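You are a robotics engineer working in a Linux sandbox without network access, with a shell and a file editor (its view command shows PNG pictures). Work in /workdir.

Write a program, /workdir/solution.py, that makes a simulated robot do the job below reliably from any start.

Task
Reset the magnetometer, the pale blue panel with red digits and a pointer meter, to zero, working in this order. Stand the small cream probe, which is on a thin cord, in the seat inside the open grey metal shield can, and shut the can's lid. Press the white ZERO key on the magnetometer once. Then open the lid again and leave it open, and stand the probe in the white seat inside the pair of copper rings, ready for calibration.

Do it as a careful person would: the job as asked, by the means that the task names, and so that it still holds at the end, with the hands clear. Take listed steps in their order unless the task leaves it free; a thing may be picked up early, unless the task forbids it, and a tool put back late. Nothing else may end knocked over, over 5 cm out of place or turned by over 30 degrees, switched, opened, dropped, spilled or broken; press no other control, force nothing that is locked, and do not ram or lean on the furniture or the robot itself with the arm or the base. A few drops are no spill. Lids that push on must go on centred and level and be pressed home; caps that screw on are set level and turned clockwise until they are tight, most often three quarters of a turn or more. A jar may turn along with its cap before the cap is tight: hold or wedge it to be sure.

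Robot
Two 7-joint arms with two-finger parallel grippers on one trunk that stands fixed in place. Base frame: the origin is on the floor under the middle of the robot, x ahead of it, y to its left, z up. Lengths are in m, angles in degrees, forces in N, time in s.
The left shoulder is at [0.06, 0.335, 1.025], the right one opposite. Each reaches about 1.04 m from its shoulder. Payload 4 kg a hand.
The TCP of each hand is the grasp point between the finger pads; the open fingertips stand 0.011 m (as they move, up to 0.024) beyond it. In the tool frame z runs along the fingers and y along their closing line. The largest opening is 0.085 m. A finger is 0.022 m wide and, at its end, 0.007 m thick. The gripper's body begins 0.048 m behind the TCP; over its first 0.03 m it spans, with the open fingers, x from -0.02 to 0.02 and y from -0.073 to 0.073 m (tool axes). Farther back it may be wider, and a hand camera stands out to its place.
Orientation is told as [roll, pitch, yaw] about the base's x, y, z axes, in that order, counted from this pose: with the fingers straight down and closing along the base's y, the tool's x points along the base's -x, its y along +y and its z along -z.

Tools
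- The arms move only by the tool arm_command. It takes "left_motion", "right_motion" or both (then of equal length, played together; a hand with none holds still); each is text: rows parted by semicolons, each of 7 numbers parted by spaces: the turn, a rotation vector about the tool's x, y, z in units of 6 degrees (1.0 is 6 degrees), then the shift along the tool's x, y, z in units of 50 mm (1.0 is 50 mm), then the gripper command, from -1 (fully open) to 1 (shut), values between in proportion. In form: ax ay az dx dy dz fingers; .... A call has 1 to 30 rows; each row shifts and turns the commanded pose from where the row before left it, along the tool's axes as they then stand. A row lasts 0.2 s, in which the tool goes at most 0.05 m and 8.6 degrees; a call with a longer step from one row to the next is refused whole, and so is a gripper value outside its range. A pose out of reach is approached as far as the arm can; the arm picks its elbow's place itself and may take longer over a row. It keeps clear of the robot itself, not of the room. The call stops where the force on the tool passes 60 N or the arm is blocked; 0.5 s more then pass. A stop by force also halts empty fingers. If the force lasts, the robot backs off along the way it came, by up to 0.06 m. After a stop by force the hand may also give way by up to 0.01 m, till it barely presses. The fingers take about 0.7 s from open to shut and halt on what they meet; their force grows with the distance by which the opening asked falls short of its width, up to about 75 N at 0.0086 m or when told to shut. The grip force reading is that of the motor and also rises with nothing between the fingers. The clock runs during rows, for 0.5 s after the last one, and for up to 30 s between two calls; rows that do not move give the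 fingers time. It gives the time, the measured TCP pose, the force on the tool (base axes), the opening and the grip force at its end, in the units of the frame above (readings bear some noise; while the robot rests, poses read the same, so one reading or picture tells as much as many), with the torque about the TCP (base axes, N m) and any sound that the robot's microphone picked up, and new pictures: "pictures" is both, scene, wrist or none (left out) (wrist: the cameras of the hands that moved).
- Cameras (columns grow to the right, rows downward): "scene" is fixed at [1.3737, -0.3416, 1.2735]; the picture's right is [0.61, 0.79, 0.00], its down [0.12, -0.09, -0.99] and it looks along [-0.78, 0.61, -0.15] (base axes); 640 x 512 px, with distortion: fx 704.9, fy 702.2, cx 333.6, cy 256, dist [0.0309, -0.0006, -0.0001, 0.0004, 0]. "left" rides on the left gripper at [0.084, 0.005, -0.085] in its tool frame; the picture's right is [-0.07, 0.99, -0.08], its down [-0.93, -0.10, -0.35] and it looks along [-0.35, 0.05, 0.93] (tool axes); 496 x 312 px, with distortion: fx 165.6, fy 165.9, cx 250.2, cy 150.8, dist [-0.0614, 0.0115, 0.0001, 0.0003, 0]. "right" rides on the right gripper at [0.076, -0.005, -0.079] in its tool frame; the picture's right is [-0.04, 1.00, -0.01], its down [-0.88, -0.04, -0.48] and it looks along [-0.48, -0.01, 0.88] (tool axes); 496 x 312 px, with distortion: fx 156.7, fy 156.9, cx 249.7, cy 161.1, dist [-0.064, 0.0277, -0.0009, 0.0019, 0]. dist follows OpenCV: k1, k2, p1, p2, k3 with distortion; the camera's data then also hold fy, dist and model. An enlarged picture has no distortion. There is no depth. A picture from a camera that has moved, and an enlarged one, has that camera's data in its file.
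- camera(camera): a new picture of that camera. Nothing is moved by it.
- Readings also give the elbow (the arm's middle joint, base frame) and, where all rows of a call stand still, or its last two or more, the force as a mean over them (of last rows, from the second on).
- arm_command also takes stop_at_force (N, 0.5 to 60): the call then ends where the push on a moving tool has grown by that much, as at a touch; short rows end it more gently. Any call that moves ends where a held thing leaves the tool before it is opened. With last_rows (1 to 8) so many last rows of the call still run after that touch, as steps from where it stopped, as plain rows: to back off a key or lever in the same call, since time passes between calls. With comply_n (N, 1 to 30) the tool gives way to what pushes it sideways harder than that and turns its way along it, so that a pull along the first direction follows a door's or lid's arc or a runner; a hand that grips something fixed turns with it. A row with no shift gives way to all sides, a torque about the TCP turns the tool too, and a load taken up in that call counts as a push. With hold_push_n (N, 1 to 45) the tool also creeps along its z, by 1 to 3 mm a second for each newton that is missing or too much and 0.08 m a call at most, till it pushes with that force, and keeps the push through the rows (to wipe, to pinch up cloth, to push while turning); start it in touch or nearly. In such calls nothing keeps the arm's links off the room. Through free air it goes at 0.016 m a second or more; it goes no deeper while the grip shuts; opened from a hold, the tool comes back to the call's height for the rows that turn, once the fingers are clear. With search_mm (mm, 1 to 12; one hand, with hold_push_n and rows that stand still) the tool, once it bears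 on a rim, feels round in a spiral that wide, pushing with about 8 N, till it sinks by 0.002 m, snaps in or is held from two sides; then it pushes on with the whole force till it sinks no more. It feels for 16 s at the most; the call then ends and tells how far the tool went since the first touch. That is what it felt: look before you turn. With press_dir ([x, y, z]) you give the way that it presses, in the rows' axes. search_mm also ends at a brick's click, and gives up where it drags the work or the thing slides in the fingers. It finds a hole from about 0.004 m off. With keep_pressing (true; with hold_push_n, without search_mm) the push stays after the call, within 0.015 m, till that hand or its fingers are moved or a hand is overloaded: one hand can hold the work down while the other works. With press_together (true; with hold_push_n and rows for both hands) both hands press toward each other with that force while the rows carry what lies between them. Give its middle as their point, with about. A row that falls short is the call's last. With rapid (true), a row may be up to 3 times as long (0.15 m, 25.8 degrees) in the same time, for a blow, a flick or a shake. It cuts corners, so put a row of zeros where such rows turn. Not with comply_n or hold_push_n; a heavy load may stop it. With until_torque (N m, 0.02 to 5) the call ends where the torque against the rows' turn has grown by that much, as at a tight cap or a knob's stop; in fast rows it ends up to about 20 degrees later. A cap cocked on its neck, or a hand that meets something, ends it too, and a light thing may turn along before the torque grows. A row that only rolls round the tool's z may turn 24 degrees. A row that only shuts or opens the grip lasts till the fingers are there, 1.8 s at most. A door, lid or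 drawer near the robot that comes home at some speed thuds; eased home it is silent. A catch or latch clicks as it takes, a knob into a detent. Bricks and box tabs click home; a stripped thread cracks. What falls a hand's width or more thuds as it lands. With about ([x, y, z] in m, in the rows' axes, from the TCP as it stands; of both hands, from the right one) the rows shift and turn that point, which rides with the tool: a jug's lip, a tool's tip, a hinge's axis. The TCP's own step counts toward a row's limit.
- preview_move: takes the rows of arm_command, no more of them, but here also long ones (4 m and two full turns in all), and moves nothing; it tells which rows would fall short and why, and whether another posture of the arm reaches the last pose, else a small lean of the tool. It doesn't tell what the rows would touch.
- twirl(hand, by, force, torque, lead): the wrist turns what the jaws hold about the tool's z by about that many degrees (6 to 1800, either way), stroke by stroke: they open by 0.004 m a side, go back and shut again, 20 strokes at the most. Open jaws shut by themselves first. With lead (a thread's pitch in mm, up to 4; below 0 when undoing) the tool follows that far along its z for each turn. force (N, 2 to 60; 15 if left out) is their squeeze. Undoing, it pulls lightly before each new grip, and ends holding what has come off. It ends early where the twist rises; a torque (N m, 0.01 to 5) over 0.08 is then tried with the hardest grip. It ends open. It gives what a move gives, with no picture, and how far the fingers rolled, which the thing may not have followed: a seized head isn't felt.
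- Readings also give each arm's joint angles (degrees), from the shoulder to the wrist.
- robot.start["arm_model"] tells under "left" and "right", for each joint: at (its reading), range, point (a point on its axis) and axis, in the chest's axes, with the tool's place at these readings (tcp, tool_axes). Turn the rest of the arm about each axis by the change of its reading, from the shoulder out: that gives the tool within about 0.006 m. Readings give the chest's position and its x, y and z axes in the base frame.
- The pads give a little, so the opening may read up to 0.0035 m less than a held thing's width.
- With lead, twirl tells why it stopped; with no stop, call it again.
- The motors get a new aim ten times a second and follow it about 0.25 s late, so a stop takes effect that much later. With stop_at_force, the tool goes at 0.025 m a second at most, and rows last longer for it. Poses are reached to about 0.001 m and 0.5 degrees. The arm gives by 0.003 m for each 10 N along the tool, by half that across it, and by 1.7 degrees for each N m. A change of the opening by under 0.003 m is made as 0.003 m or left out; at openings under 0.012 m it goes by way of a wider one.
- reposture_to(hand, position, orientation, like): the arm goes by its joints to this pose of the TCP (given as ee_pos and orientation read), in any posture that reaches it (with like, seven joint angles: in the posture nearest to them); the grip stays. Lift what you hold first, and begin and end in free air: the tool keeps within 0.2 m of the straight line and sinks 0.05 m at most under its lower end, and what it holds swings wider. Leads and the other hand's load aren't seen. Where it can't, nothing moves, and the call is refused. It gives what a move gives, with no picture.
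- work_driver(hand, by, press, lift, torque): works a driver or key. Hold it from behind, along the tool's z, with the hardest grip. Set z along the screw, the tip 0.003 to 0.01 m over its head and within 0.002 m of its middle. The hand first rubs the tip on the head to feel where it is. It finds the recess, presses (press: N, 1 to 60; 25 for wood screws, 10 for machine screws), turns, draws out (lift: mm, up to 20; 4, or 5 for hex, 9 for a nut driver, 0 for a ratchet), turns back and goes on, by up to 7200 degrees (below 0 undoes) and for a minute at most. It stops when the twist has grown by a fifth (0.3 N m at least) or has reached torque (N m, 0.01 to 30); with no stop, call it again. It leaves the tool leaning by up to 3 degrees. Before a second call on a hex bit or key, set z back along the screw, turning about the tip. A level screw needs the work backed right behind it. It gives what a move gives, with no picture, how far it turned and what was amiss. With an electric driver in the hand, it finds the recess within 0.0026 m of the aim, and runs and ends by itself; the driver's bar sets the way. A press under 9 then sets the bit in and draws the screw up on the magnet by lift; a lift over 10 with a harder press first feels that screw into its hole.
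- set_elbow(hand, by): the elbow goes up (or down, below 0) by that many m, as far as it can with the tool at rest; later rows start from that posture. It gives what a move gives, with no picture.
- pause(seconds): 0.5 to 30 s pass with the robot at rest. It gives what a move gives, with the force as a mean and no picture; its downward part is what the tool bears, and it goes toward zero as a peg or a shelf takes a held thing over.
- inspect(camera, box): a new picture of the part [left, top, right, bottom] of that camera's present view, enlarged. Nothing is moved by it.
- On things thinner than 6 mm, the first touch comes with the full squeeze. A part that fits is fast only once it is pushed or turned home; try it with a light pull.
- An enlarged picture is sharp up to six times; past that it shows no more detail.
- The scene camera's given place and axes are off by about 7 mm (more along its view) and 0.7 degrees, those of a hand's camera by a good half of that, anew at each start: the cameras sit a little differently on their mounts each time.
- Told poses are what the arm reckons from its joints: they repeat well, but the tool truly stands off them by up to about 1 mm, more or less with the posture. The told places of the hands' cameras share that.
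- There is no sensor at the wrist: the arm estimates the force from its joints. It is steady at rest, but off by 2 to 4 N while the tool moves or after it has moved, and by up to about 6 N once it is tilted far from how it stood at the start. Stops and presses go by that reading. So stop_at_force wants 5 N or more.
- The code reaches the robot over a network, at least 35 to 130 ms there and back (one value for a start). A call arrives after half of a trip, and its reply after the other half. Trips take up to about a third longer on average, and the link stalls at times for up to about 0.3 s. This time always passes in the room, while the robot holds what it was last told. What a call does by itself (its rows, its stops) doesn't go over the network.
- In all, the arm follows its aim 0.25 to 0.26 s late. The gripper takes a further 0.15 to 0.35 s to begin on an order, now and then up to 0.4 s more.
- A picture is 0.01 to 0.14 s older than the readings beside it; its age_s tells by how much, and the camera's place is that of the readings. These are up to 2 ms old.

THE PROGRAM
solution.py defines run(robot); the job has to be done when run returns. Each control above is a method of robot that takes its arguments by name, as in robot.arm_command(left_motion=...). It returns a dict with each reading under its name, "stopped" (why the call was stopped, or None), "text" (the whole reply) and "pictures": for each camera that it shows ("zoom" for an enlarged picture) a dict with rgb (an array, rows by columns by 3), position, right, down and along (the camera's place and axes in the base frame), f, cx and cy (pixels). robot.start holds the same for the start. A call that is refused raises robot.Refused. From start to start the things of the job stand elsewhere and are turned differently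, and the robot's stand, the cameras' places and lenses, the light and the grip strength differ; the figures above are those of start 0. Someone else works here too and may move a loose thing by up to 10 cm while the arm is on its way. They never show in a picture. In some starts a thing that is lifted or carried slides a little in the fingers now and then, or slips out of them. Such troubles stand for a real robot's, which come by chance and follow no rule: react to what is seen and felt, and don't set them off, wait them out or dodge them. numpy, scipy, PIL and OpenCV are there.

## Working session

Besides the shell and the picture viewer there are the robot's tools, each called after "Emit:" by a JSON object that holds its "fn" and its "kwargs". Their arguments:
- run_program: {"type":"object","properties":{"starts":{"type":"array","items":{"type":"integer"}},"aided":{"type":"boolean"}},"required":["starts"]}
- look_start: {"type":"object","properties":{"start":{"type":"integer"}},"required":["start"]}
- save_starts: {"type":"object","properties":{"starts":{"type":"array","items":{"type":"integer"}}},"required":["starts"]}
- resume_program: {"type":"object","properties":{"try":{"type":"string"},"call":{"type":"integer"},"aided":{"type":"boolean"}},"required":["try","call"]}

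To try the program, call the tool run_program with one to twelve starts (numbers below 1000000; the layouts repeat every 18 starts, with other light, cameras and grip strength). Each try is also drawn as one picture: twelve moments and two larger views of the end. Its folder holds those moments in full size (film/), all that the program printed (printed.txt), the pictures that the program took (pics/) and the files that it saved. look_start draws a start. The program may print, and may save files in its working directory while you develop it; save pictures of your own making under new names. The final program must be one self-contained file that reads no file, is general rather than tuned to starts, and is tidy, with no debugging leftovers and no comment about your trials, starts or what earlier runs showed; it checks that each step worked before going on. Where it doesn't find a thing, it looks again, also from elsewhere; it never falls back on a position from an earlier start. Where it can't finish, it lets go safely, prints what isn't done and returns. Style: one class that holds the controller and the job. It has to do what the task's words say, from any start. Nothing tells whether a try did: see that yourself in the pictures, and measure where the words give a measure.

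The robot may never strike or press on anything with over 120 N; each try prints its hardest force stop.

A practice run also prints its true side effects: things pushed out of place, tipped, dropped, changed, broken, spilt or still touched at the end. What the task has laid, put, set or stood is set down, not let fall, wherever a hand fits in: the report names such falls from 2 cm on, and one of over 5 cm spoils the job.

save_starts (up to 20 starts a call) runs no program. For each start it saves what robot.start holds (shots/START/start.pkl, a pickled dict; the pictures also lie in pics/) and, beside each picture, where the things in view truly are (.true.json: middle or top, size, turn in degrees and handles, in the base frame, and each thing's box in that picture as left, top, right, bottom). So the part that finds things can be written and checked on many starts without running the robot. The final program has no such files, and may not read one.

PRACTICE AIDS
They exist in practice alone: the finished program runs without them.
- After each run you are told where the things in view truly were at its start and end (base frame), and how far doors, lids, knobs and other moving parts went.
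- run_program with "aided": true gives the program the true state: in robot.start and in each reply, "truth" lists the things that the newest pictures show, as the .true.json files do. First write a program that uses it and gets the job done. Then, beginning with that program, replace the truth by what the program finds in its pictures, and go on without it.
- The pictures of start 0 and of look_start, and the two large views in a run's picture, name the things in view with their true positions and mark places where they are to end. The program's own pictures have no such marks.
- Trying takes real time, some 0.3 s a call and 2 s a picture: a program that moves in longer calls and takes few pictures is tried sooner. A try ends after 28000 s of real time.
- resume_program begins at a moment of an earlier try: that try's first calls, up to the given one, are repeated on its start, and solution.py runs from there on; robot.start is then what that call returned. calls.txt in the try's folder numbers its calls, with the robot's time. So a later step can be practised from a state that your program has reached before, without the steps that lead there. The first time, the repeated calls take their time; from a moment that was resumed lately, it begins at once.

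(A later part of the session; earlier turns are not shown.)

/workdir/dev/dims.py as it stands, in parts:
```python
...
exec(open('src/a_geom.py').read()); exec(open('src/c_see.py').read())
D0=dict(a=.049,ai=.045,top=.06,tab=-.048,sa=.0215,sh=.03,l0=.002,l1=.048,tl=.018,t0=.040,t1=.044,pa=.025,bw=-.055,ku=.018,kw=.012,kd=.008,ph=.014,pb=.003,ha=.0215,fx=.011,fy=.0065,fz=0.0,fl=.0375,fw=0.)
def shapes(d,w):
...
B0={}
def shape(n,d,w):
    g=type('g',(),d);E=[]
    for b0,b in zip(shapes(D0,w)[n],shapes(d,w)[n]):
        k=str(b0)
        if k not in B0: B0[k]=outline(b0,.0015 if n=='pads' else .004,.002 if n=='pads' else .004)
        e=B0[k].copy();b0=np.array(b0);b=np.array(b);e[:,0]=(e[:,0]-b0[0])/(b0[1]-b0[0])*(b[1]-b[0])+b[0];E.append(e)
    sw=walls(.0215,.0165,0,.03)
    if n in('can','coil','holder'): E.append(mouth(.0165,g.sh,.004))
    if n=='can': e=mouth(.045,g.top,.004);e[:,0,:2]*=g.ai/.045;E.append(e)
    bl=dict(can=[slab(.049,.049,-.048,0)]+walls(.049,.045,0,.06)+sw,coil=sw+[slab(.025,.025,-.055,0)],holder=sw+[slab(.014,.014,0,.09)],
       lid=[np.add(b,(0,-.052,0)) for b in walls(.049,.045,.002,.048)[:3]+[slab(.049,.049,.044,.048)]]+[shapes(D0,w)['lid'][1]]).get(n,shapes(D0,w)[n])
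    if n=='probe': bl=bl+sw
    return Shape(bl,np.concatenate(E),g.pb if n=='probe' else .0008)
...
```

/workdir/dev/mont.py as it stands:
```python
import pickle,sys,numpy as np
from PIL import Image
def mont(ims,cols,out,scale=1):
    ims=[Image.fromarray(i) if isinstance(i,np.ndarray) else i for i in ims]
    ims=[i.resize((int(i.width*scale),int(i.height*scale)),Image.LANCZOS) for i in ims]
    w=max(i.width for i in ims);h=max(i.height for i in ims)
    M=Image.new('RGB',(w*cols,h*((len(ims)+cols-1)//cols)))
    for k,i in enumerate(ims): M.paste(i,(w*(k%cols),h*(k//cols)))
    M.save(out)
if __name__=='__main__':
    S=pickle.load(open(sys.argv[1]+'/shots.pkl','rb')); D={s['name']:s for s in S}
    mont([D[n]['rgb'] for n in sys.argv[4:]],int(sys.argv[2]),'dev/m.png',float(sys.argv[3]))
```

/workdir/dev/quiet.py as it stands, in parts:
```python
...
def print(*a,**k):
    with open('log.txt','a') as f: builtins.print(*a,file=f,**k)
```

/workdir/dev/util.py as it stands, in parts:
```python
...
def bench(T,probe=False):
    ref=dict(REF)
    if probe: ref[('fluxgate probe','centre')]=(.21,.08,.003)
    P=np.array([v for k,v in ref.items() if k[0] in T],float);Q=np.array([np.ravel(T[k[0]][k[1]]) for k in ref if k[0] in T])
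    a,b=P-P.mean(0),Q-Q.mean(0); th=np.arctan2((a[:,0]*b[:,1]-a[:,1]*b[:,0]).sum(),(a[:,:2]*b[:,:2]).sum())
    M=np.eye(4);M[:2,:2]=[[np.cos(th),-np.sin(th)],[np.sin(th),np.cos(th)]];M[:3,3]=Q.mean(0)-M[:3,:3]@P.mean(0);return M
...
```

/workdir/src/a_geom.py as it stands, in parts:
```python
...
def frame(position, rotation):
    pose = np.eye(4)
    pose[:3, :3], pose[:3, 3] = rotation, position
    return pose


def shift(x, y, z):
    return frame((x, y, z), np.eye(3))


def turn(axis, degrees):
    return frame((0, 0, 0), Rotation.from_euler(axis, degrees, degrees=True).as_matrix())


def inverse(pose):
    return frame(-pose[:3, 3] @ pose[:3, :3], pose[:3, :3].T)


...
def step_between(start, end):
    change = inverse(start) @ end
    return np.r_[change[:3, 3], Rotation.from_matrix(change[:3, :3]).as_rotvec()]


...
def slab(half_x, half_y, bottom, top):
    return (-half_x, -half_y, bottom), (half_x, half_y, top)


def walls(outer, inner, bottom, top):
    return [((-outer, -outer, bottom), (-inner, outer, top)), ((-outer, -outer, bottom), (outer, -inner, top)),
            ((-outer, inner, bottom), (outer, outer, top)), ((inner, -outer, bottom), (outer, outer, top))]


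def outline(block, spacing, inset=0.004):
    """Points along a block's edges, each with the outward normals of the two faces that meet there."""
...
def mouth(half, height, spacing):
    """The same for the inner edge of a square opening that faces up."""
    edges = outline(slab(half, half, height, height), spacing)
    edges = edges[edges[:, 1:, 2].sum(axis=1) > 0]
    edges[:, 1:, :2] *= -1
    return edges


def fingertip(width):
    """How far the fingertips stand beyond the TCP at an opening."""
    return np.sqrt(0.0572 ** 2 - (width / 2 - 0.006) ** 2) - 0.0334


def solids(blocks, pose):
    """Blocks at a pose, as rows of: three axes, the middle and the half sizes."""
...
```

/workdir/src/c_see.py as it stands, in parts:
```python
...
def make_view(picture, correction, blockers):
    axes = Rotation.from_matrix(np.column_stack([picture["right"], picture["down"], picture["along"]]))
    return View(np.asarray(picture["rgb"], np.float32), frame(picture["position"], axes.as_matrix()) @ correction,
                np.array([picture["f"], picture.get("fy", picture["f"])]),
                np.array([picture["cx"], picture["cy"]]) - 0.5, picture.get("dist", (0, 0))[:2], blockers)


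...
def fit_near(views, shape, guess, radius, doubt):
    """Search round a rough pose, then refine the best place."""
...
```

View /workdir/dev/scenes0.png

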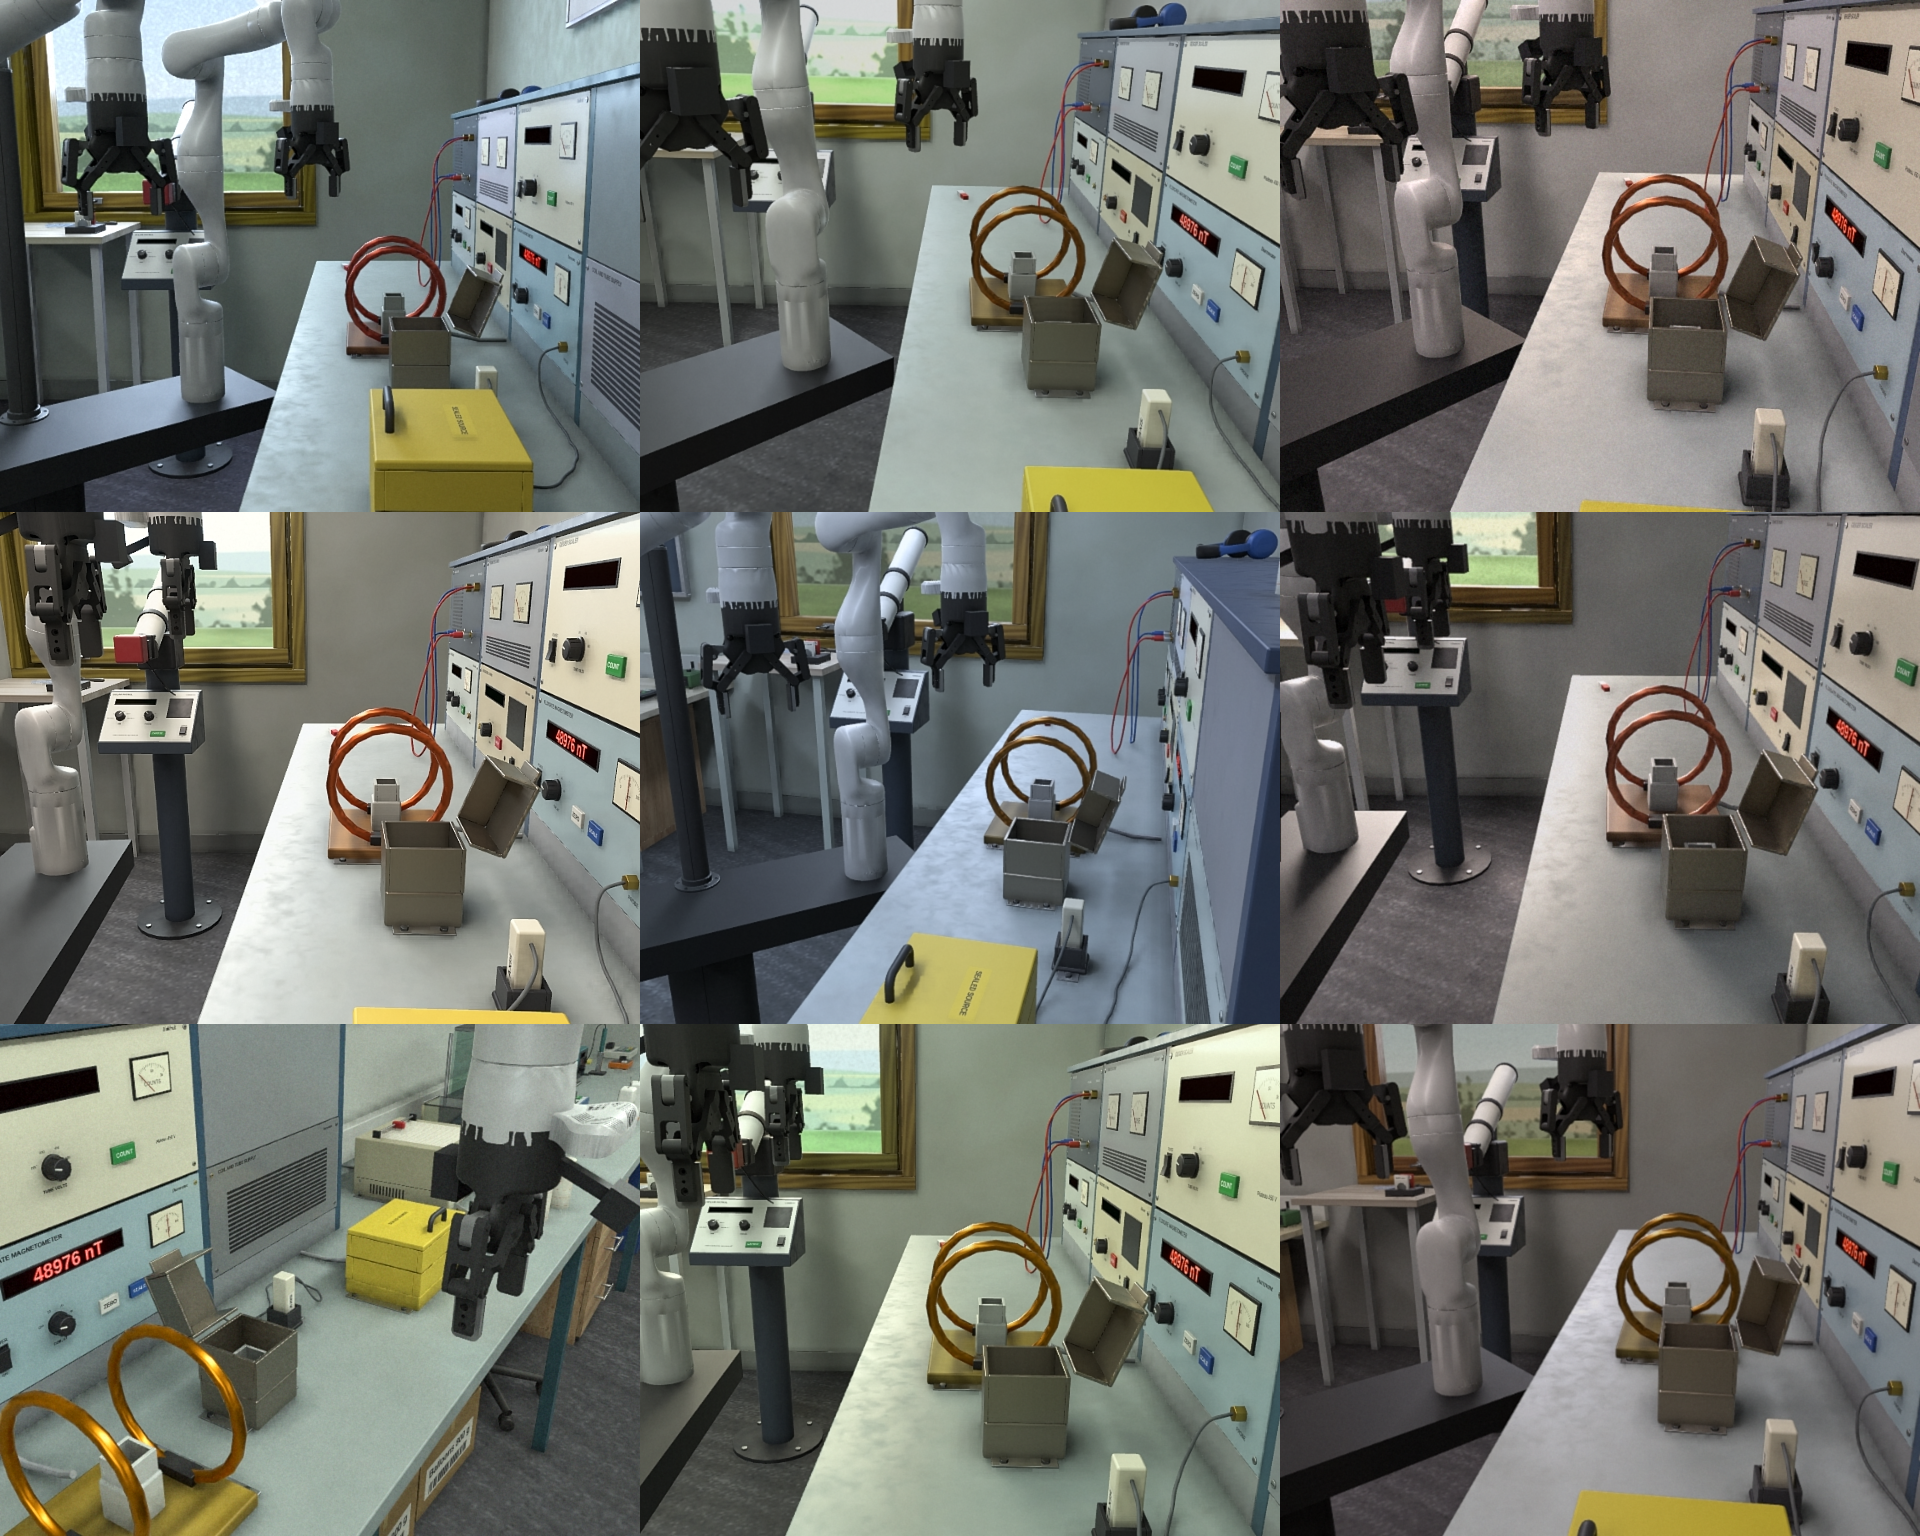

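View /workdir/dev/hands0.png

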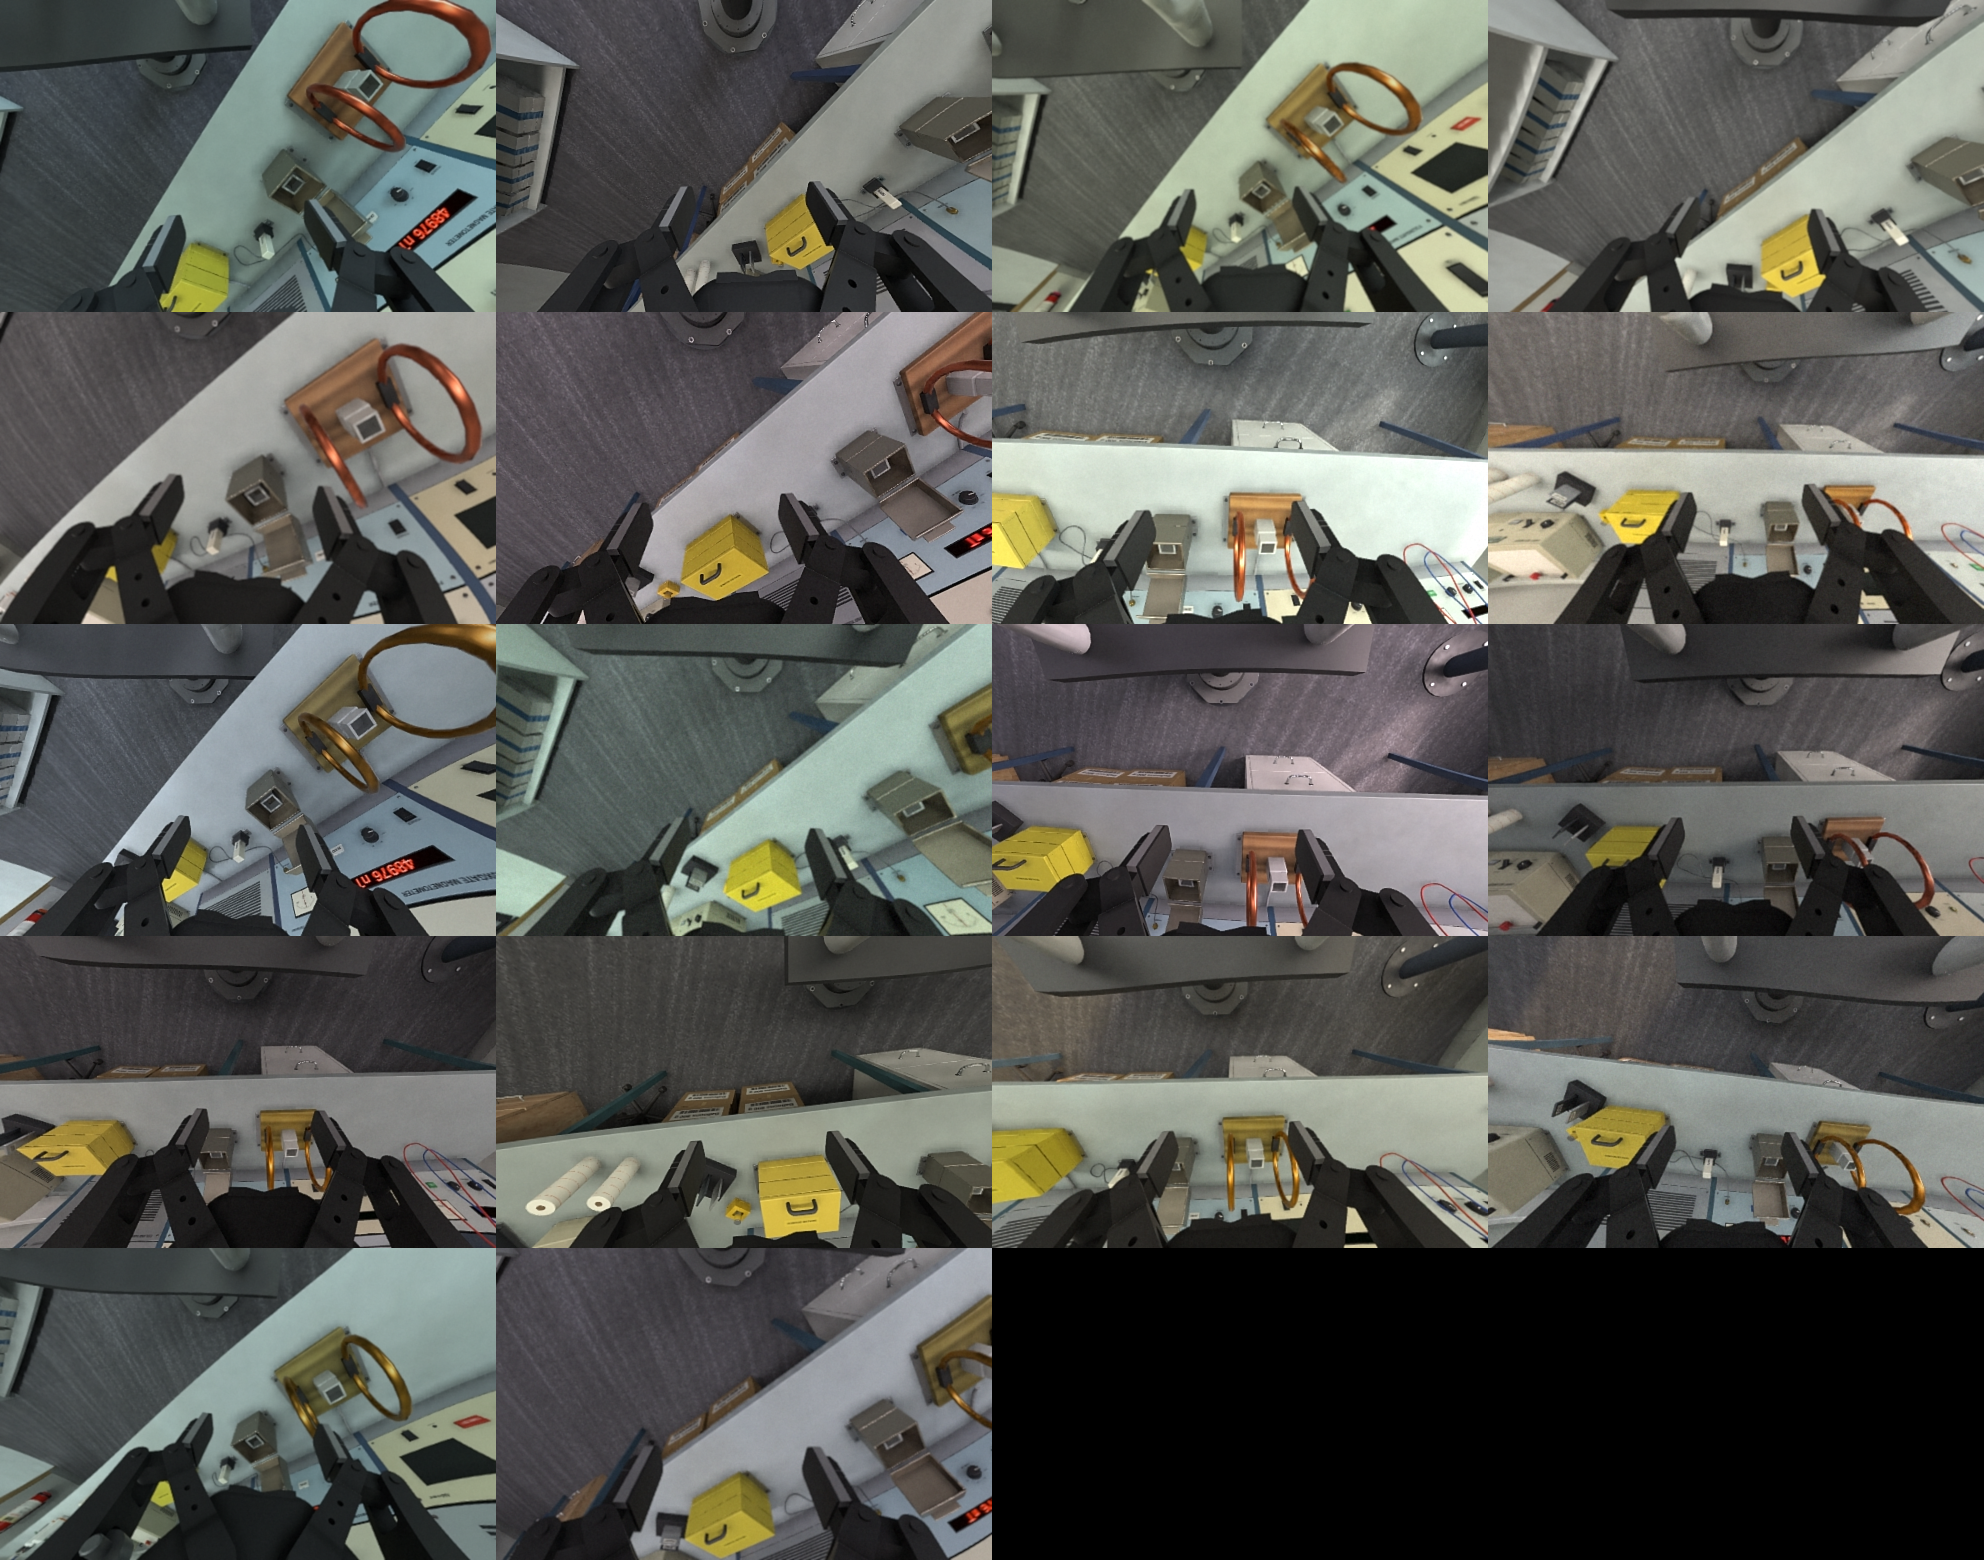

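View /workdir/dev/m.png

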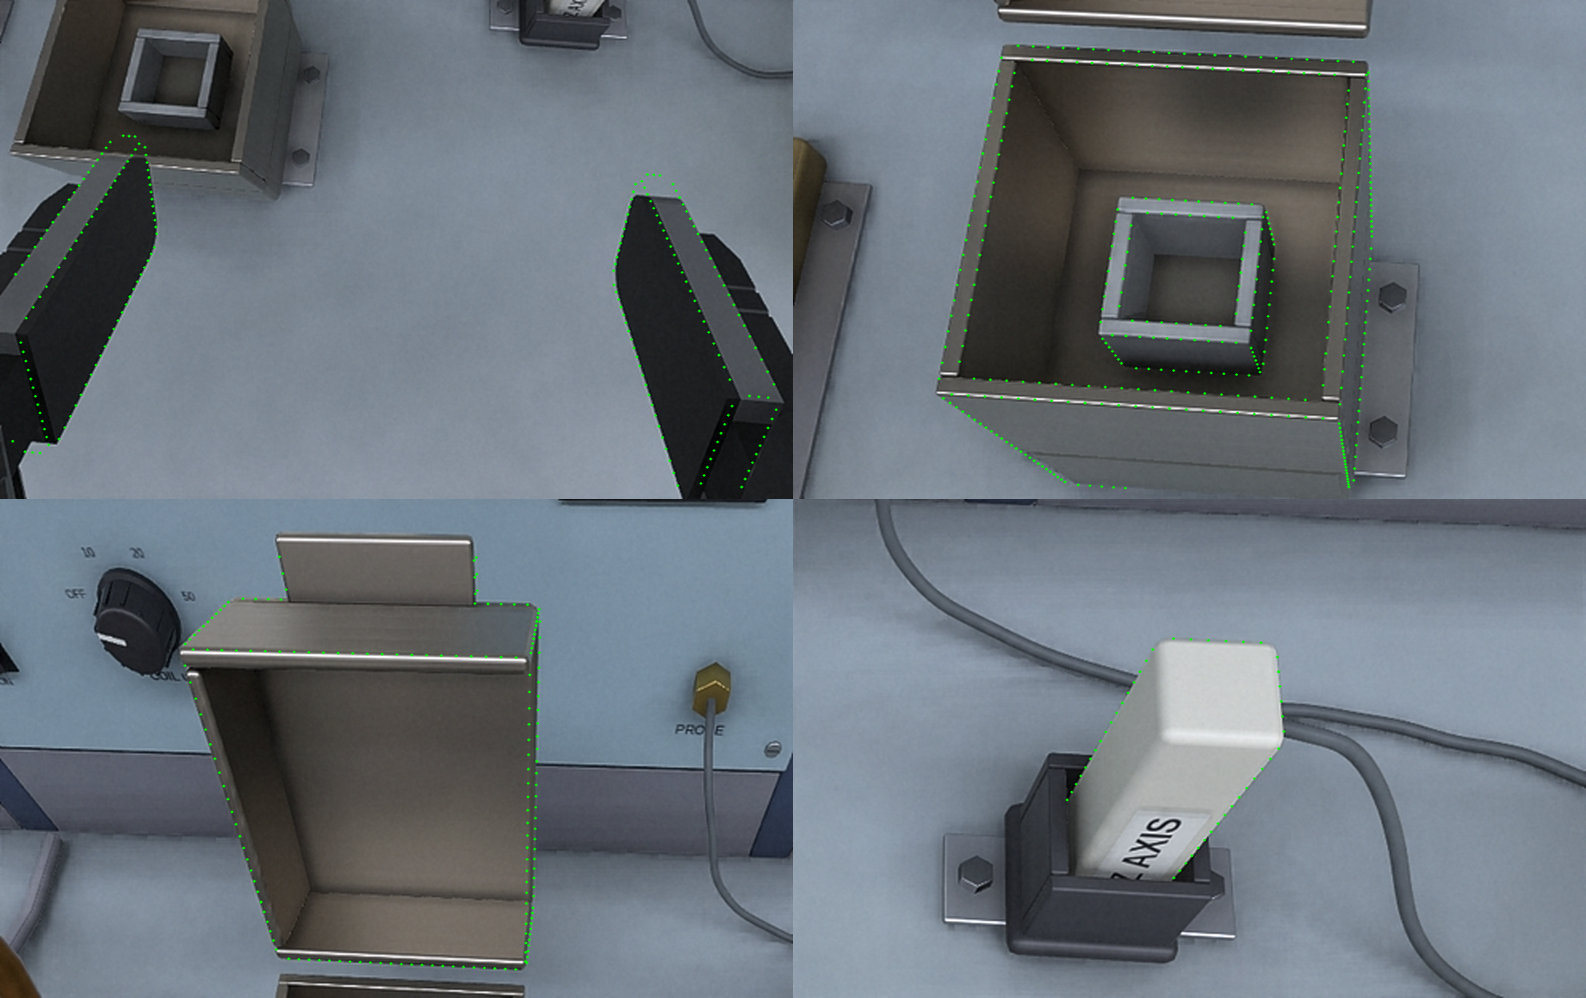

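```bash
cd /workdir && python3 - <<'E'
s=open('dev/dims.py').read()
s=s.replace("tl=.018,t0=.040,t1=.044","tl=.024,t0=.044,t1=.048").replace("a=.049,","a=.0495,")
s=s.replace("        if k not in B0: B0[k]=outline(b0,.0015 if n=='pads' else .004,.002 if n=='pads' else .004)\n",
"""        if k not in B0:
            e=outline(b0,.0015 if n=='pads' else .004,.001 if n=='pads' else .004)
            if n=='pads':
                t=fingertip(w);P=e[:,0];inner=np.abs(np.abs(P[:,1])-w/2)<1e-6;top=P[:,0]>.0109
                e=e[~((P[:,2]>t-.006)&(np.abs(P[:,0])>.005))&(top|(inner&(P[:,2]>t-.037)))]
            B0[k]=e
""")
open('dev/dims.py','w').write(s)
E
time python3 dev/dims.py; python3 - <<'E'
import pickle
s=pickle.load(open('/workdir/shots/0/start.pkl','rb'))
print(s.keys())
for h in('left','right'): print(s['arm_model'][h])
E
```

```text
{'a': 49.8, 'ai': 45.1, 'top': 60.1, 'tab': -49.5, 'sa': 21.5, 'sh': 29.9, 'l0': 0.9, 'l1': 48.2, 'tl': 23.0, 't0': 43.4, 't1': 48.6, 'pa': 24.5, 'bw': -52.7, 'ku': 17.9, 'kw': 11.1, 'kd': 4.8, 'ph': 13.9, 'pb': 2.8, 'ha': 21.6, 'fx': 12.6, 'fy': 5.4, 'fz': 1.4, 'fl': 40.4, 'fw': 0.5}
(4, 'scene') [ 1.36  2.32 -3.91] [ 0.18  0.33 -0.03]
(4, 'left') [ 2.39 -1.17  0.37] [0.29 0.35 0.1 ]
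(9, 'scene') [-2.72 -3.3  -4.17] [-0.12  0.75 -0.25]
(9, 'right') [1.8  1.56 5.71] [0.11 0.31 0.27]
(17, 'scene') [-0.27 -0.15 -2.74] [-0.62 -0.01  0.11]
(17, 'right') [-5.17 -0.32  1.53] [ 0.39 -0.16 -0.29]
(12, 'scene') [ 6.09 -0.99 -8.61] [ 0.63 -0.12 -0.58]
(12, 'left') [ 0.17 -1.05 -3.58] [0.02 0.02 0.16]
(5, 'scene') [-1.33  8.71  0.21] [ 0.64  0.16 -0.46]
(5, 'right') [ 0.43 -1.83 -5.47] [-0.06  0.36 -0.24]
(11, 'scene') [-1.26 -3.15 -9.2 ] [ 0.04 -0.38 -0.44]
(11, 'right') [ 3.18  0.59 -1.01] [ 0.11 -0.16  0.61]
(11, 'left') [-4.46  0.72  3.  ] [ 0.64  0.11 -0.18]
dict_keys(['stopped', 'text', 'clock', 'left_ee_pos', 'left_orientation', 'left_force', 'left_wrist_torque', 'left_width', 'left_grip_force', 'left_joint angles', 'left_elbow', 'right_ee_pos', 'right_orientation', 'right_force', 'right_wrist_torque', 'right_width', 'right_grip_force', 'right_joint angles', 'right_elbow', 'chest position', 'chest axes', 'pictures', 'arm_model'])
{'at': [-0.37, 0.52, 12.82, 79.69, -0.13, 99.82, -166.81], 'range': [[-175.0, 175.0], [-126.0, 126.0], [-175.0, 175.0], [2.0, 145.0], [-175.0, 175.0], [-117.0, 117.0], [-175.0, 175.0]], 'point': [[0.06, 0.33, -0.1284], [0.06, 0.3354, 0.0], [0.0618, 0.3418, 0.2104], [0.0652, 0.3356, 0.4207], [0.2666, 0.3762, 0.4562], [0.3683, 0.3998, 0.4743], [0.3683, 0.3996, 0.3068]], 'axis': [[0.0, 0.0, -1.0], [-0.0065, 1.0, 0.0], [0.009, 0.0001, 1.0], [-0.2283, 0.9736, 0.002], [0.9595, 0.2246, 0.1703], [-0.2279, 0.9737, -0.0003], [-0.0002, -0.0003, -1.0]], 'slides': [False, False, False, False, False, False, False], 'tcp': [0.3683, 0.3995, 0.1648], 'tool_axes': [[-1.0, 0.0004, 0.0002], [0.0004, 1.0, -0.0003], [-0.0002, -0.0003, -1.0]]}
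{'at': [39.95, 35.67, -3.52, 29.59, 2.26, 114.71, 138.01], 'range': [[-175.0, 175.0], [-126.0, 126.0], [-175.0, 175.0], [2.0, 145.0], [-175.0, 175.0], [-117.0, 117.0], [-175.0, 175.0]], 'point': [[0.06, -0.33, -0.1284], [0.0635, -0.3341, 0.0], [0.1616, -0.2602, 0.1709], [0.2513, -0.1768, 0.342], [0.3879, -0.0458, 0.4296], [0.4594, 0.0185, 0.474], [0.4595, 0.0187, 0.3066]], 'axis': [[0.0, 0.0, 1.0], [-0.6421, 0.7666, 0.0], [-0.447, -0.3744, -0.8124], [-0.6791, 0.7332, 0.0358], [-0.6762, -0.6059, -0.4191], [-0.6673, 0.7448, 0.0001], [-0.0008, -0.0008, 1.0]], 'slides': [False, False, False, False, False, False, False], 'tcp': [0.4596, 0.0188, 0.1645], 'tool_axes': [[-1.0, 0.0023, -0.0008], [0.0023, 1.0, 0.0008], [0.0008, 0.0008, -1.0]]}
real	1m16.811s
user	2m7.240s
sys	0m0.959s
```

View /workdir/dev/m.png

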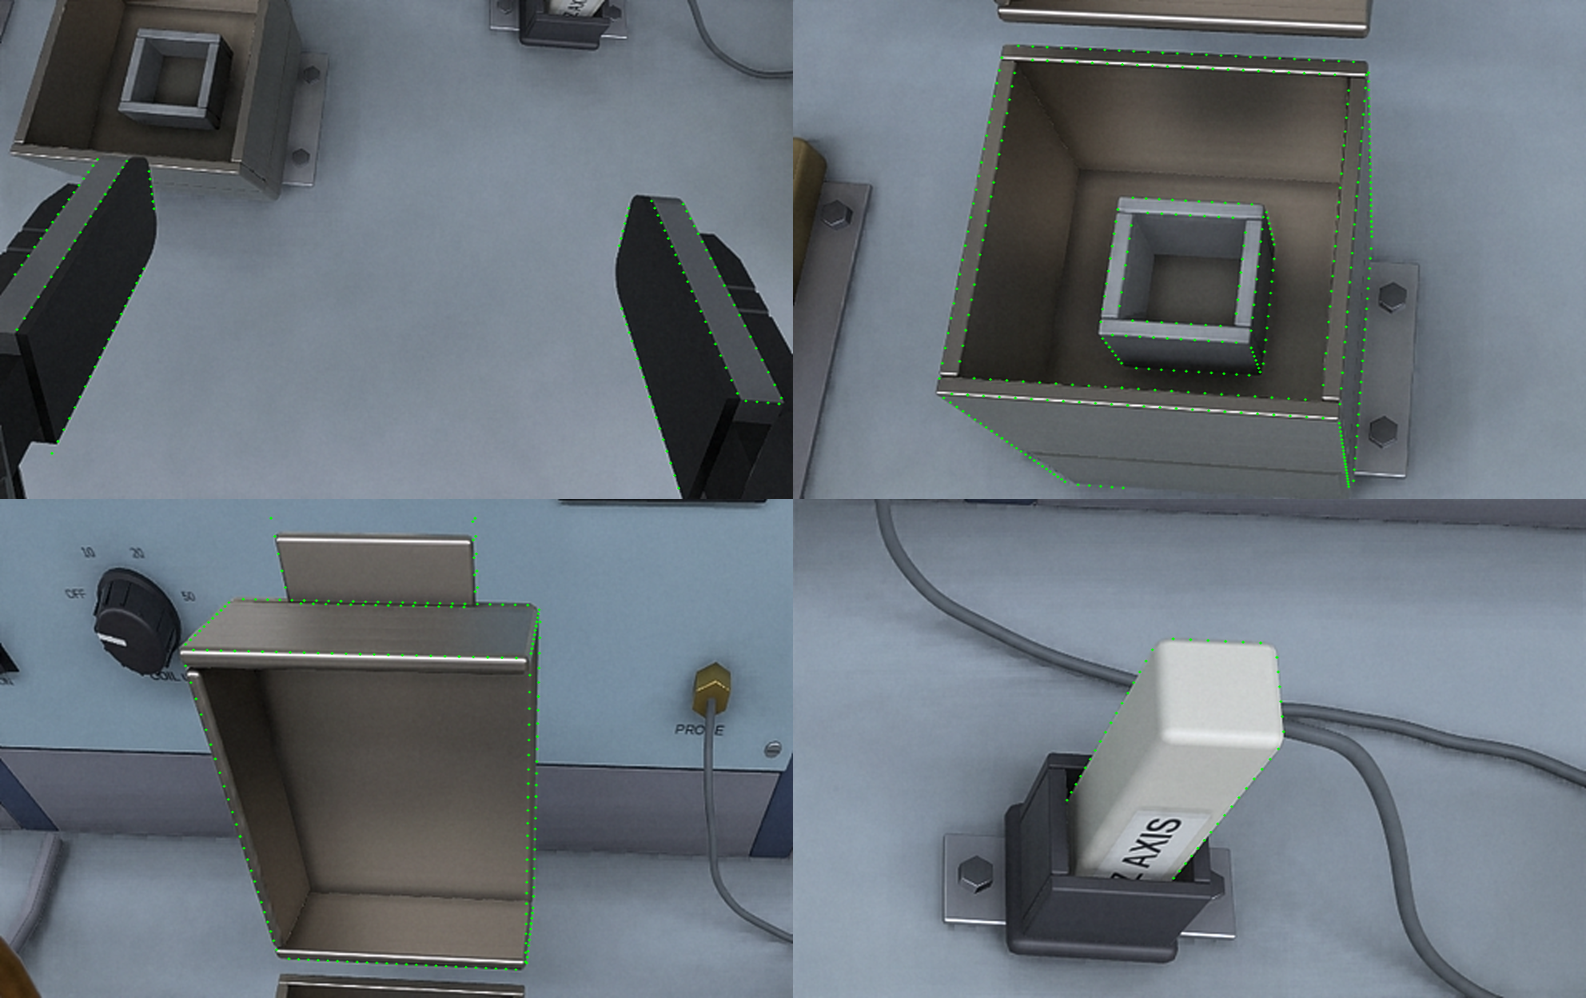

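```bash
cd /workdir && cat > src/b_shapes.py <<'E'
def make_shape(blocks, outlined, mouths=(), bevel=0.0008, spacing=0.005):
    edges = [outline(block, spacing) for block in outlined] + [mouth(*opening, spacing) for opening in mouths]
    return Shape(blocks, np.concatenate(edges), bevel)


def pads_shape(width):
    """The edges of the finger pads that face the hand's camera, without their rounded corners."""
    tip, inner = fingertip(width) + 0.0014, width / 2 + 0.0005
    blocks = [((-0.0126, low, tip - 0.0404), (0.0126, low + 0.0054, tip)) for low in (inner, -inner - 0.0054)]
    edges = np.concatenate([outline(block, 0.0015, 0.001) for block in blocks])
    x, y, z = edges[:, 0].T
    facing = (x > 0.0125) | (np.isclose(np.abs(y), inner) & (z > tip - 0.039))
    return Shape(blocks, edges[facing & ((z < tip - 0.006) | (np.abs(x) < 0.006))], 0.0008)


def ring_points(radius, count):
    angles = np.radians(np.linspace(-60, 240, count))
    return np.array([(x, radius * np.cos(angle), 0.069 + radius * np.sin(angle))
                     for x in (-0.074, 0.074) for angle in angles])


# The can and the coil count from the floor of their seat, the lid from its hinge, the probe from
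# its foot (the cord leaves along x) and the magnetometer from the face of the ZERO key.
SEAT_DEPTH = 0.03
SEAT = walls(0.0215, 0.0165, 0, SEAT_DEPTH)
SEAT_OUTSIDE, SEAT_MOUTH = slab(0.0215, 0.0215, 0, SEAT_DEPTH), (0.0165, SEAT_DEPTH)
CAN_OVER_BENCH, COIL_OVER_BENCH, HOLDER_OVER_BENCH = 0.05, 0.075, 0.008
CAN = make_shape([slab(0.05, 0.05, -CAN_OVER_BENCH, 0), *walls(0.05, 0.045, 0, 0.06), *SEAT],
                 [slab(0.0498, 0.0498, -CAN_OVER_BENCH, 0.06), SEAT_OUTSIDE], [(0.045, 0.06), SEAT_MOUTH])
PEDESTAL = slab(0.0245, 0.0245, -0.053, 0)
COIL = make_shape([slab(0.1, 0.1, -COIL_OVER_BENCH, -0.053), PEDESTAL, *SEAT,
                   *((point - 0.008, point + 0.008) for point in ring_points(0.095, 30))],
                  [PEDESTAL, SEAT_OUTSIDE], [SEAT_MOUTH], spacing=0.003)
HOLDER = [slab(0.025, 0.025, -HOLDER_OVER_BENCH, 0), *SEAT]
HINGE = shift(0, 0.052, 0.062)
TAB = ((-0.03, -0.117, 0.0435), (0.03, -0.102, 0.0485))
LID_BOX = np.add([slab(0.0498, 0.0498, 0.001, 0.048), slab(0.05, 0.05, 0.044, 0.048),
                  *walls(0.05, 0.045, 0.001, 0.048)[:3]], (0, -0.052, 0))
LID = make_shape([*LID_BOX[1:], TAB], [LID_BOX[0], TAB])
PROBE_WIDTH, PROBE_LENGTH, CORD_HEIGHT = 0.028, 0.09, 0.078
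PROBE_BODY = slab(PROBE_WIDTH / 2, PROBE_WIDTH / 2, 0, PROBE_LENGTH)
PROBE = make_shape([PROBE_BODY], [PROBE_BODY], bevel=0.003, spacing=0.003)
KEY_CAPS = [((x - 0.018, 0, -0.011), (x + 0.018, 0.005, 0.011)) for x in (0, 0.06)]
KEYS = make_shape(KEY_CAPS, KEY_CAPS, spacing=0.002)
BLUE_KEY, DISPLAY = (0.06, 0, 0), (-0.055, 0.005, 0.08)


E
cat > dev/t_fit.py <<'E'
from util import *
for f in('a_geom','b_shapes','c_see'): exec(open(f'src/{f}.py').read())
none=solids([slab(.01,.01,-5,-4)],np.eye(4));CT=pickle.load(open('dev/cams.pkl','rb'));rng=np.random.default_rng(0)
UPR=np.array([.02,.02,.02,0,0,.05])
for s in (4,9,17,12,5,11):
    S=pickle.load(open(f'runs/009_start{s}/shots.pkl','rb'));M=bench(S[-1]['truth']);D={p['name']:p for p in S};cor={}
    for p in S:
        if p['name']=='cal' and (s,p['cam']) in CT:
            v=make_view(p,np.eye(4),none);T=frame(*p['tool'][p['cam']]);t=time.time()
            f=fit_near([v],pads_shape(p['width'][p['cam']]),T,.009,np.array([.01]*3+[.002]*3))
            cor[p['cam']]=inverse(v.pose)@T@inverse(f.pose)@v.pose
            c=step_between(np.eye(4),cor[p['cam']])-CT[s,p['cam']];print(s,p['cam'],'cal err',c[:3]*1000,np.degrees(c[3:]),'sup %.2f t %.1f'%(f.support,time.time()-t))
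    for names,sh,T in((['Aseat0_seat','Aseat1_seat'],CAN,M),(['Eseat0_seat','Eseat1_seat'],COIL,M@shift(-.26,-.03,.025)),(['key0_key','key1_key'],KEYS,M@shift(-.045,.215,.07)),(['Ap0_probe','Ap1_probe'],PROBE,M@shift(.21,.08,-.042))):
        if D[names[0]]['cam'] not in cor: continue
        bl=solids(HOLDER,T) if sh is PROBE else none
        V=[make_view(D[n],cor[D[n]['cam']],bl) for n in names];t=time.time()
        f=fit_near(V,sh,T@shift(*rng.uniform(-.012,.012,3))@turn('z',rng.uniform(-2,2)),.02,UPR)
        e=step_between(T,f.pose);print('   ',names[0],e[:3]*1000,np.degrees(e[3:]),'sup %.2f t %.1f'%(f.support,time.time()-t))
E
python3 dev/t_fit.py
```

```text
4 left cal err [ 0.42 -0.4   0.06] [-0.29 -0.34 -0.09] sup 0.96 t 0.1
    Aseat0_seat [-1.28 -1.4   0.3 ] [0.   0.   0.16] sup 0.89 t 0.2
    Eseat0_seat [-1.22 -1.18  0.03] [-0.    0.    0.39] sup 0.77 t 0.2
    key0_key [-1.36 -0.95 -0.59] [-0.    0.   -0.14] sup 0.93 t 0.1
    Ap0_probe [-1.01 -0.49 -2.42] [-0.    0.    0.67] sup 0.94 t 0.1
9 right cal err [ 0.29 -0.26  0.23] [-0.11 -0.3  -0.26] sup 0.94 t 0.1
    Aseat0_seat [-1.14 -0.23 -0.15] [-0.    0.    0.47] sup 0.83 t 0.2
    key0_key [-1.89 -0.   -0.65] [-0.    0.   -0.06] sup 0.94 t 0.1
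    Ap0_probe [-1.32 -1.77  0.97] [0.   0.   1.67] sup 0.87 t 0.1
17 right cal err [ 0.02 -0.64  0.02] [-0.39  0.14  0.28] sup 0.96 t 0.1
    Aseat0_seat [ 0.52 -1.54  0.19] [-0.   0.  -0.3] sup 0.86 t 0.2
    Eseat0_seat [-0.59 -0.89 -0.77] [-0.    0.   -0.11] sup 0.57 t 0.1
    key0_key [ 0.99 -1.04 -0.72] [-0.    0.   -0.57] sup 0.94 t 0.1
    Ap0_probe [ 1.09  0.05 -1.8 ] [-0.    0.   -1.83] sup 0.96 t 0.1
12 left cal err [-0.22 -0.17 -0.3 ] [-0.02 -0.01 -0.15] sup 0.97 t 0.1
    Aseat0_seat [-0.19 -0.43  0.73] [ 0.   -0.    0.21] sup 0.82 t 0.2
    Eseat0_seat [-0.61 -0.08 -0.3 ] [-0.   -0.    0.47] sup 0.74 t 0.2
    key0_key [-0.05  0.56  0.44] [-0.   -0.    0.15] sup 0.91 t 0.1
    Ap0_probe [-0.34 -0.55  0.28] [ 0.   -0.   -0.12] sup 0.93 t 0.1
5 right cal err [ 1.68 -0.35 -0.68] [ 0.06 -0.35  0.24] sup 0.95 t 0.1
    Aseat0_seat [0.01 0.1  1.27] [ 0.   -0.   -0.03] sup 0.82 t 0.2
    key0_key [-0.48 -0.05  2.36] [-0.   0.  -0.4] sup 0.88 t 0.1
    Ap0_probe [ 0.42 -0.52  2.85] [0.   0.   1.51] sup 0.91 t 0.1
11 right cal err [-1.12  0.06 -0.43] [-0.11  0.17 -0.59] sup 0.93 t 0.1
11 left cal err [ 0.37 -0.76 -0.32] [-0.63 -0.11  0.17] sup 0.94 t 0.1
    Aseat0_seat [-0.37 -1.02  1.1 ] [-0.   -0.    0.51] sup 0.77 t 0.2
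    Eseat0_seat [-0.16 -2.62 -0.08] [-0.   -0.   -0.17] sup 0.69 t 0.2
    key0_key [-1.02 -0.5  -0.19] [-0.   -0.    0.44] sup 0.89 t 0.1
    Ap0_probe [-0.87 -0.77 -1.28] [ 0.   -0.    1.53] sup 0.92 t 0.1
```

```bash
cd /workdir && python3 - <<'E'
import sys;sys.path.insert(0,'dev')
from util import *
ims=[]
for s in (4,9,17,12,5,11):
    S=pickle.load(open(f'runs/009_start{s}/shots.pkl','rb'))
    ims+=[p['rgb'] for p in S if p['name']=='calW'][:2]
    D={p['name']:p for p in S}
ims=ims[:9]+[D[n]['rgb'] for n in('AinW','Ain_probe','Aheld_probe')]
mont(ims,3,'dev/m.png',1)
E
```

```text
(no output)
```

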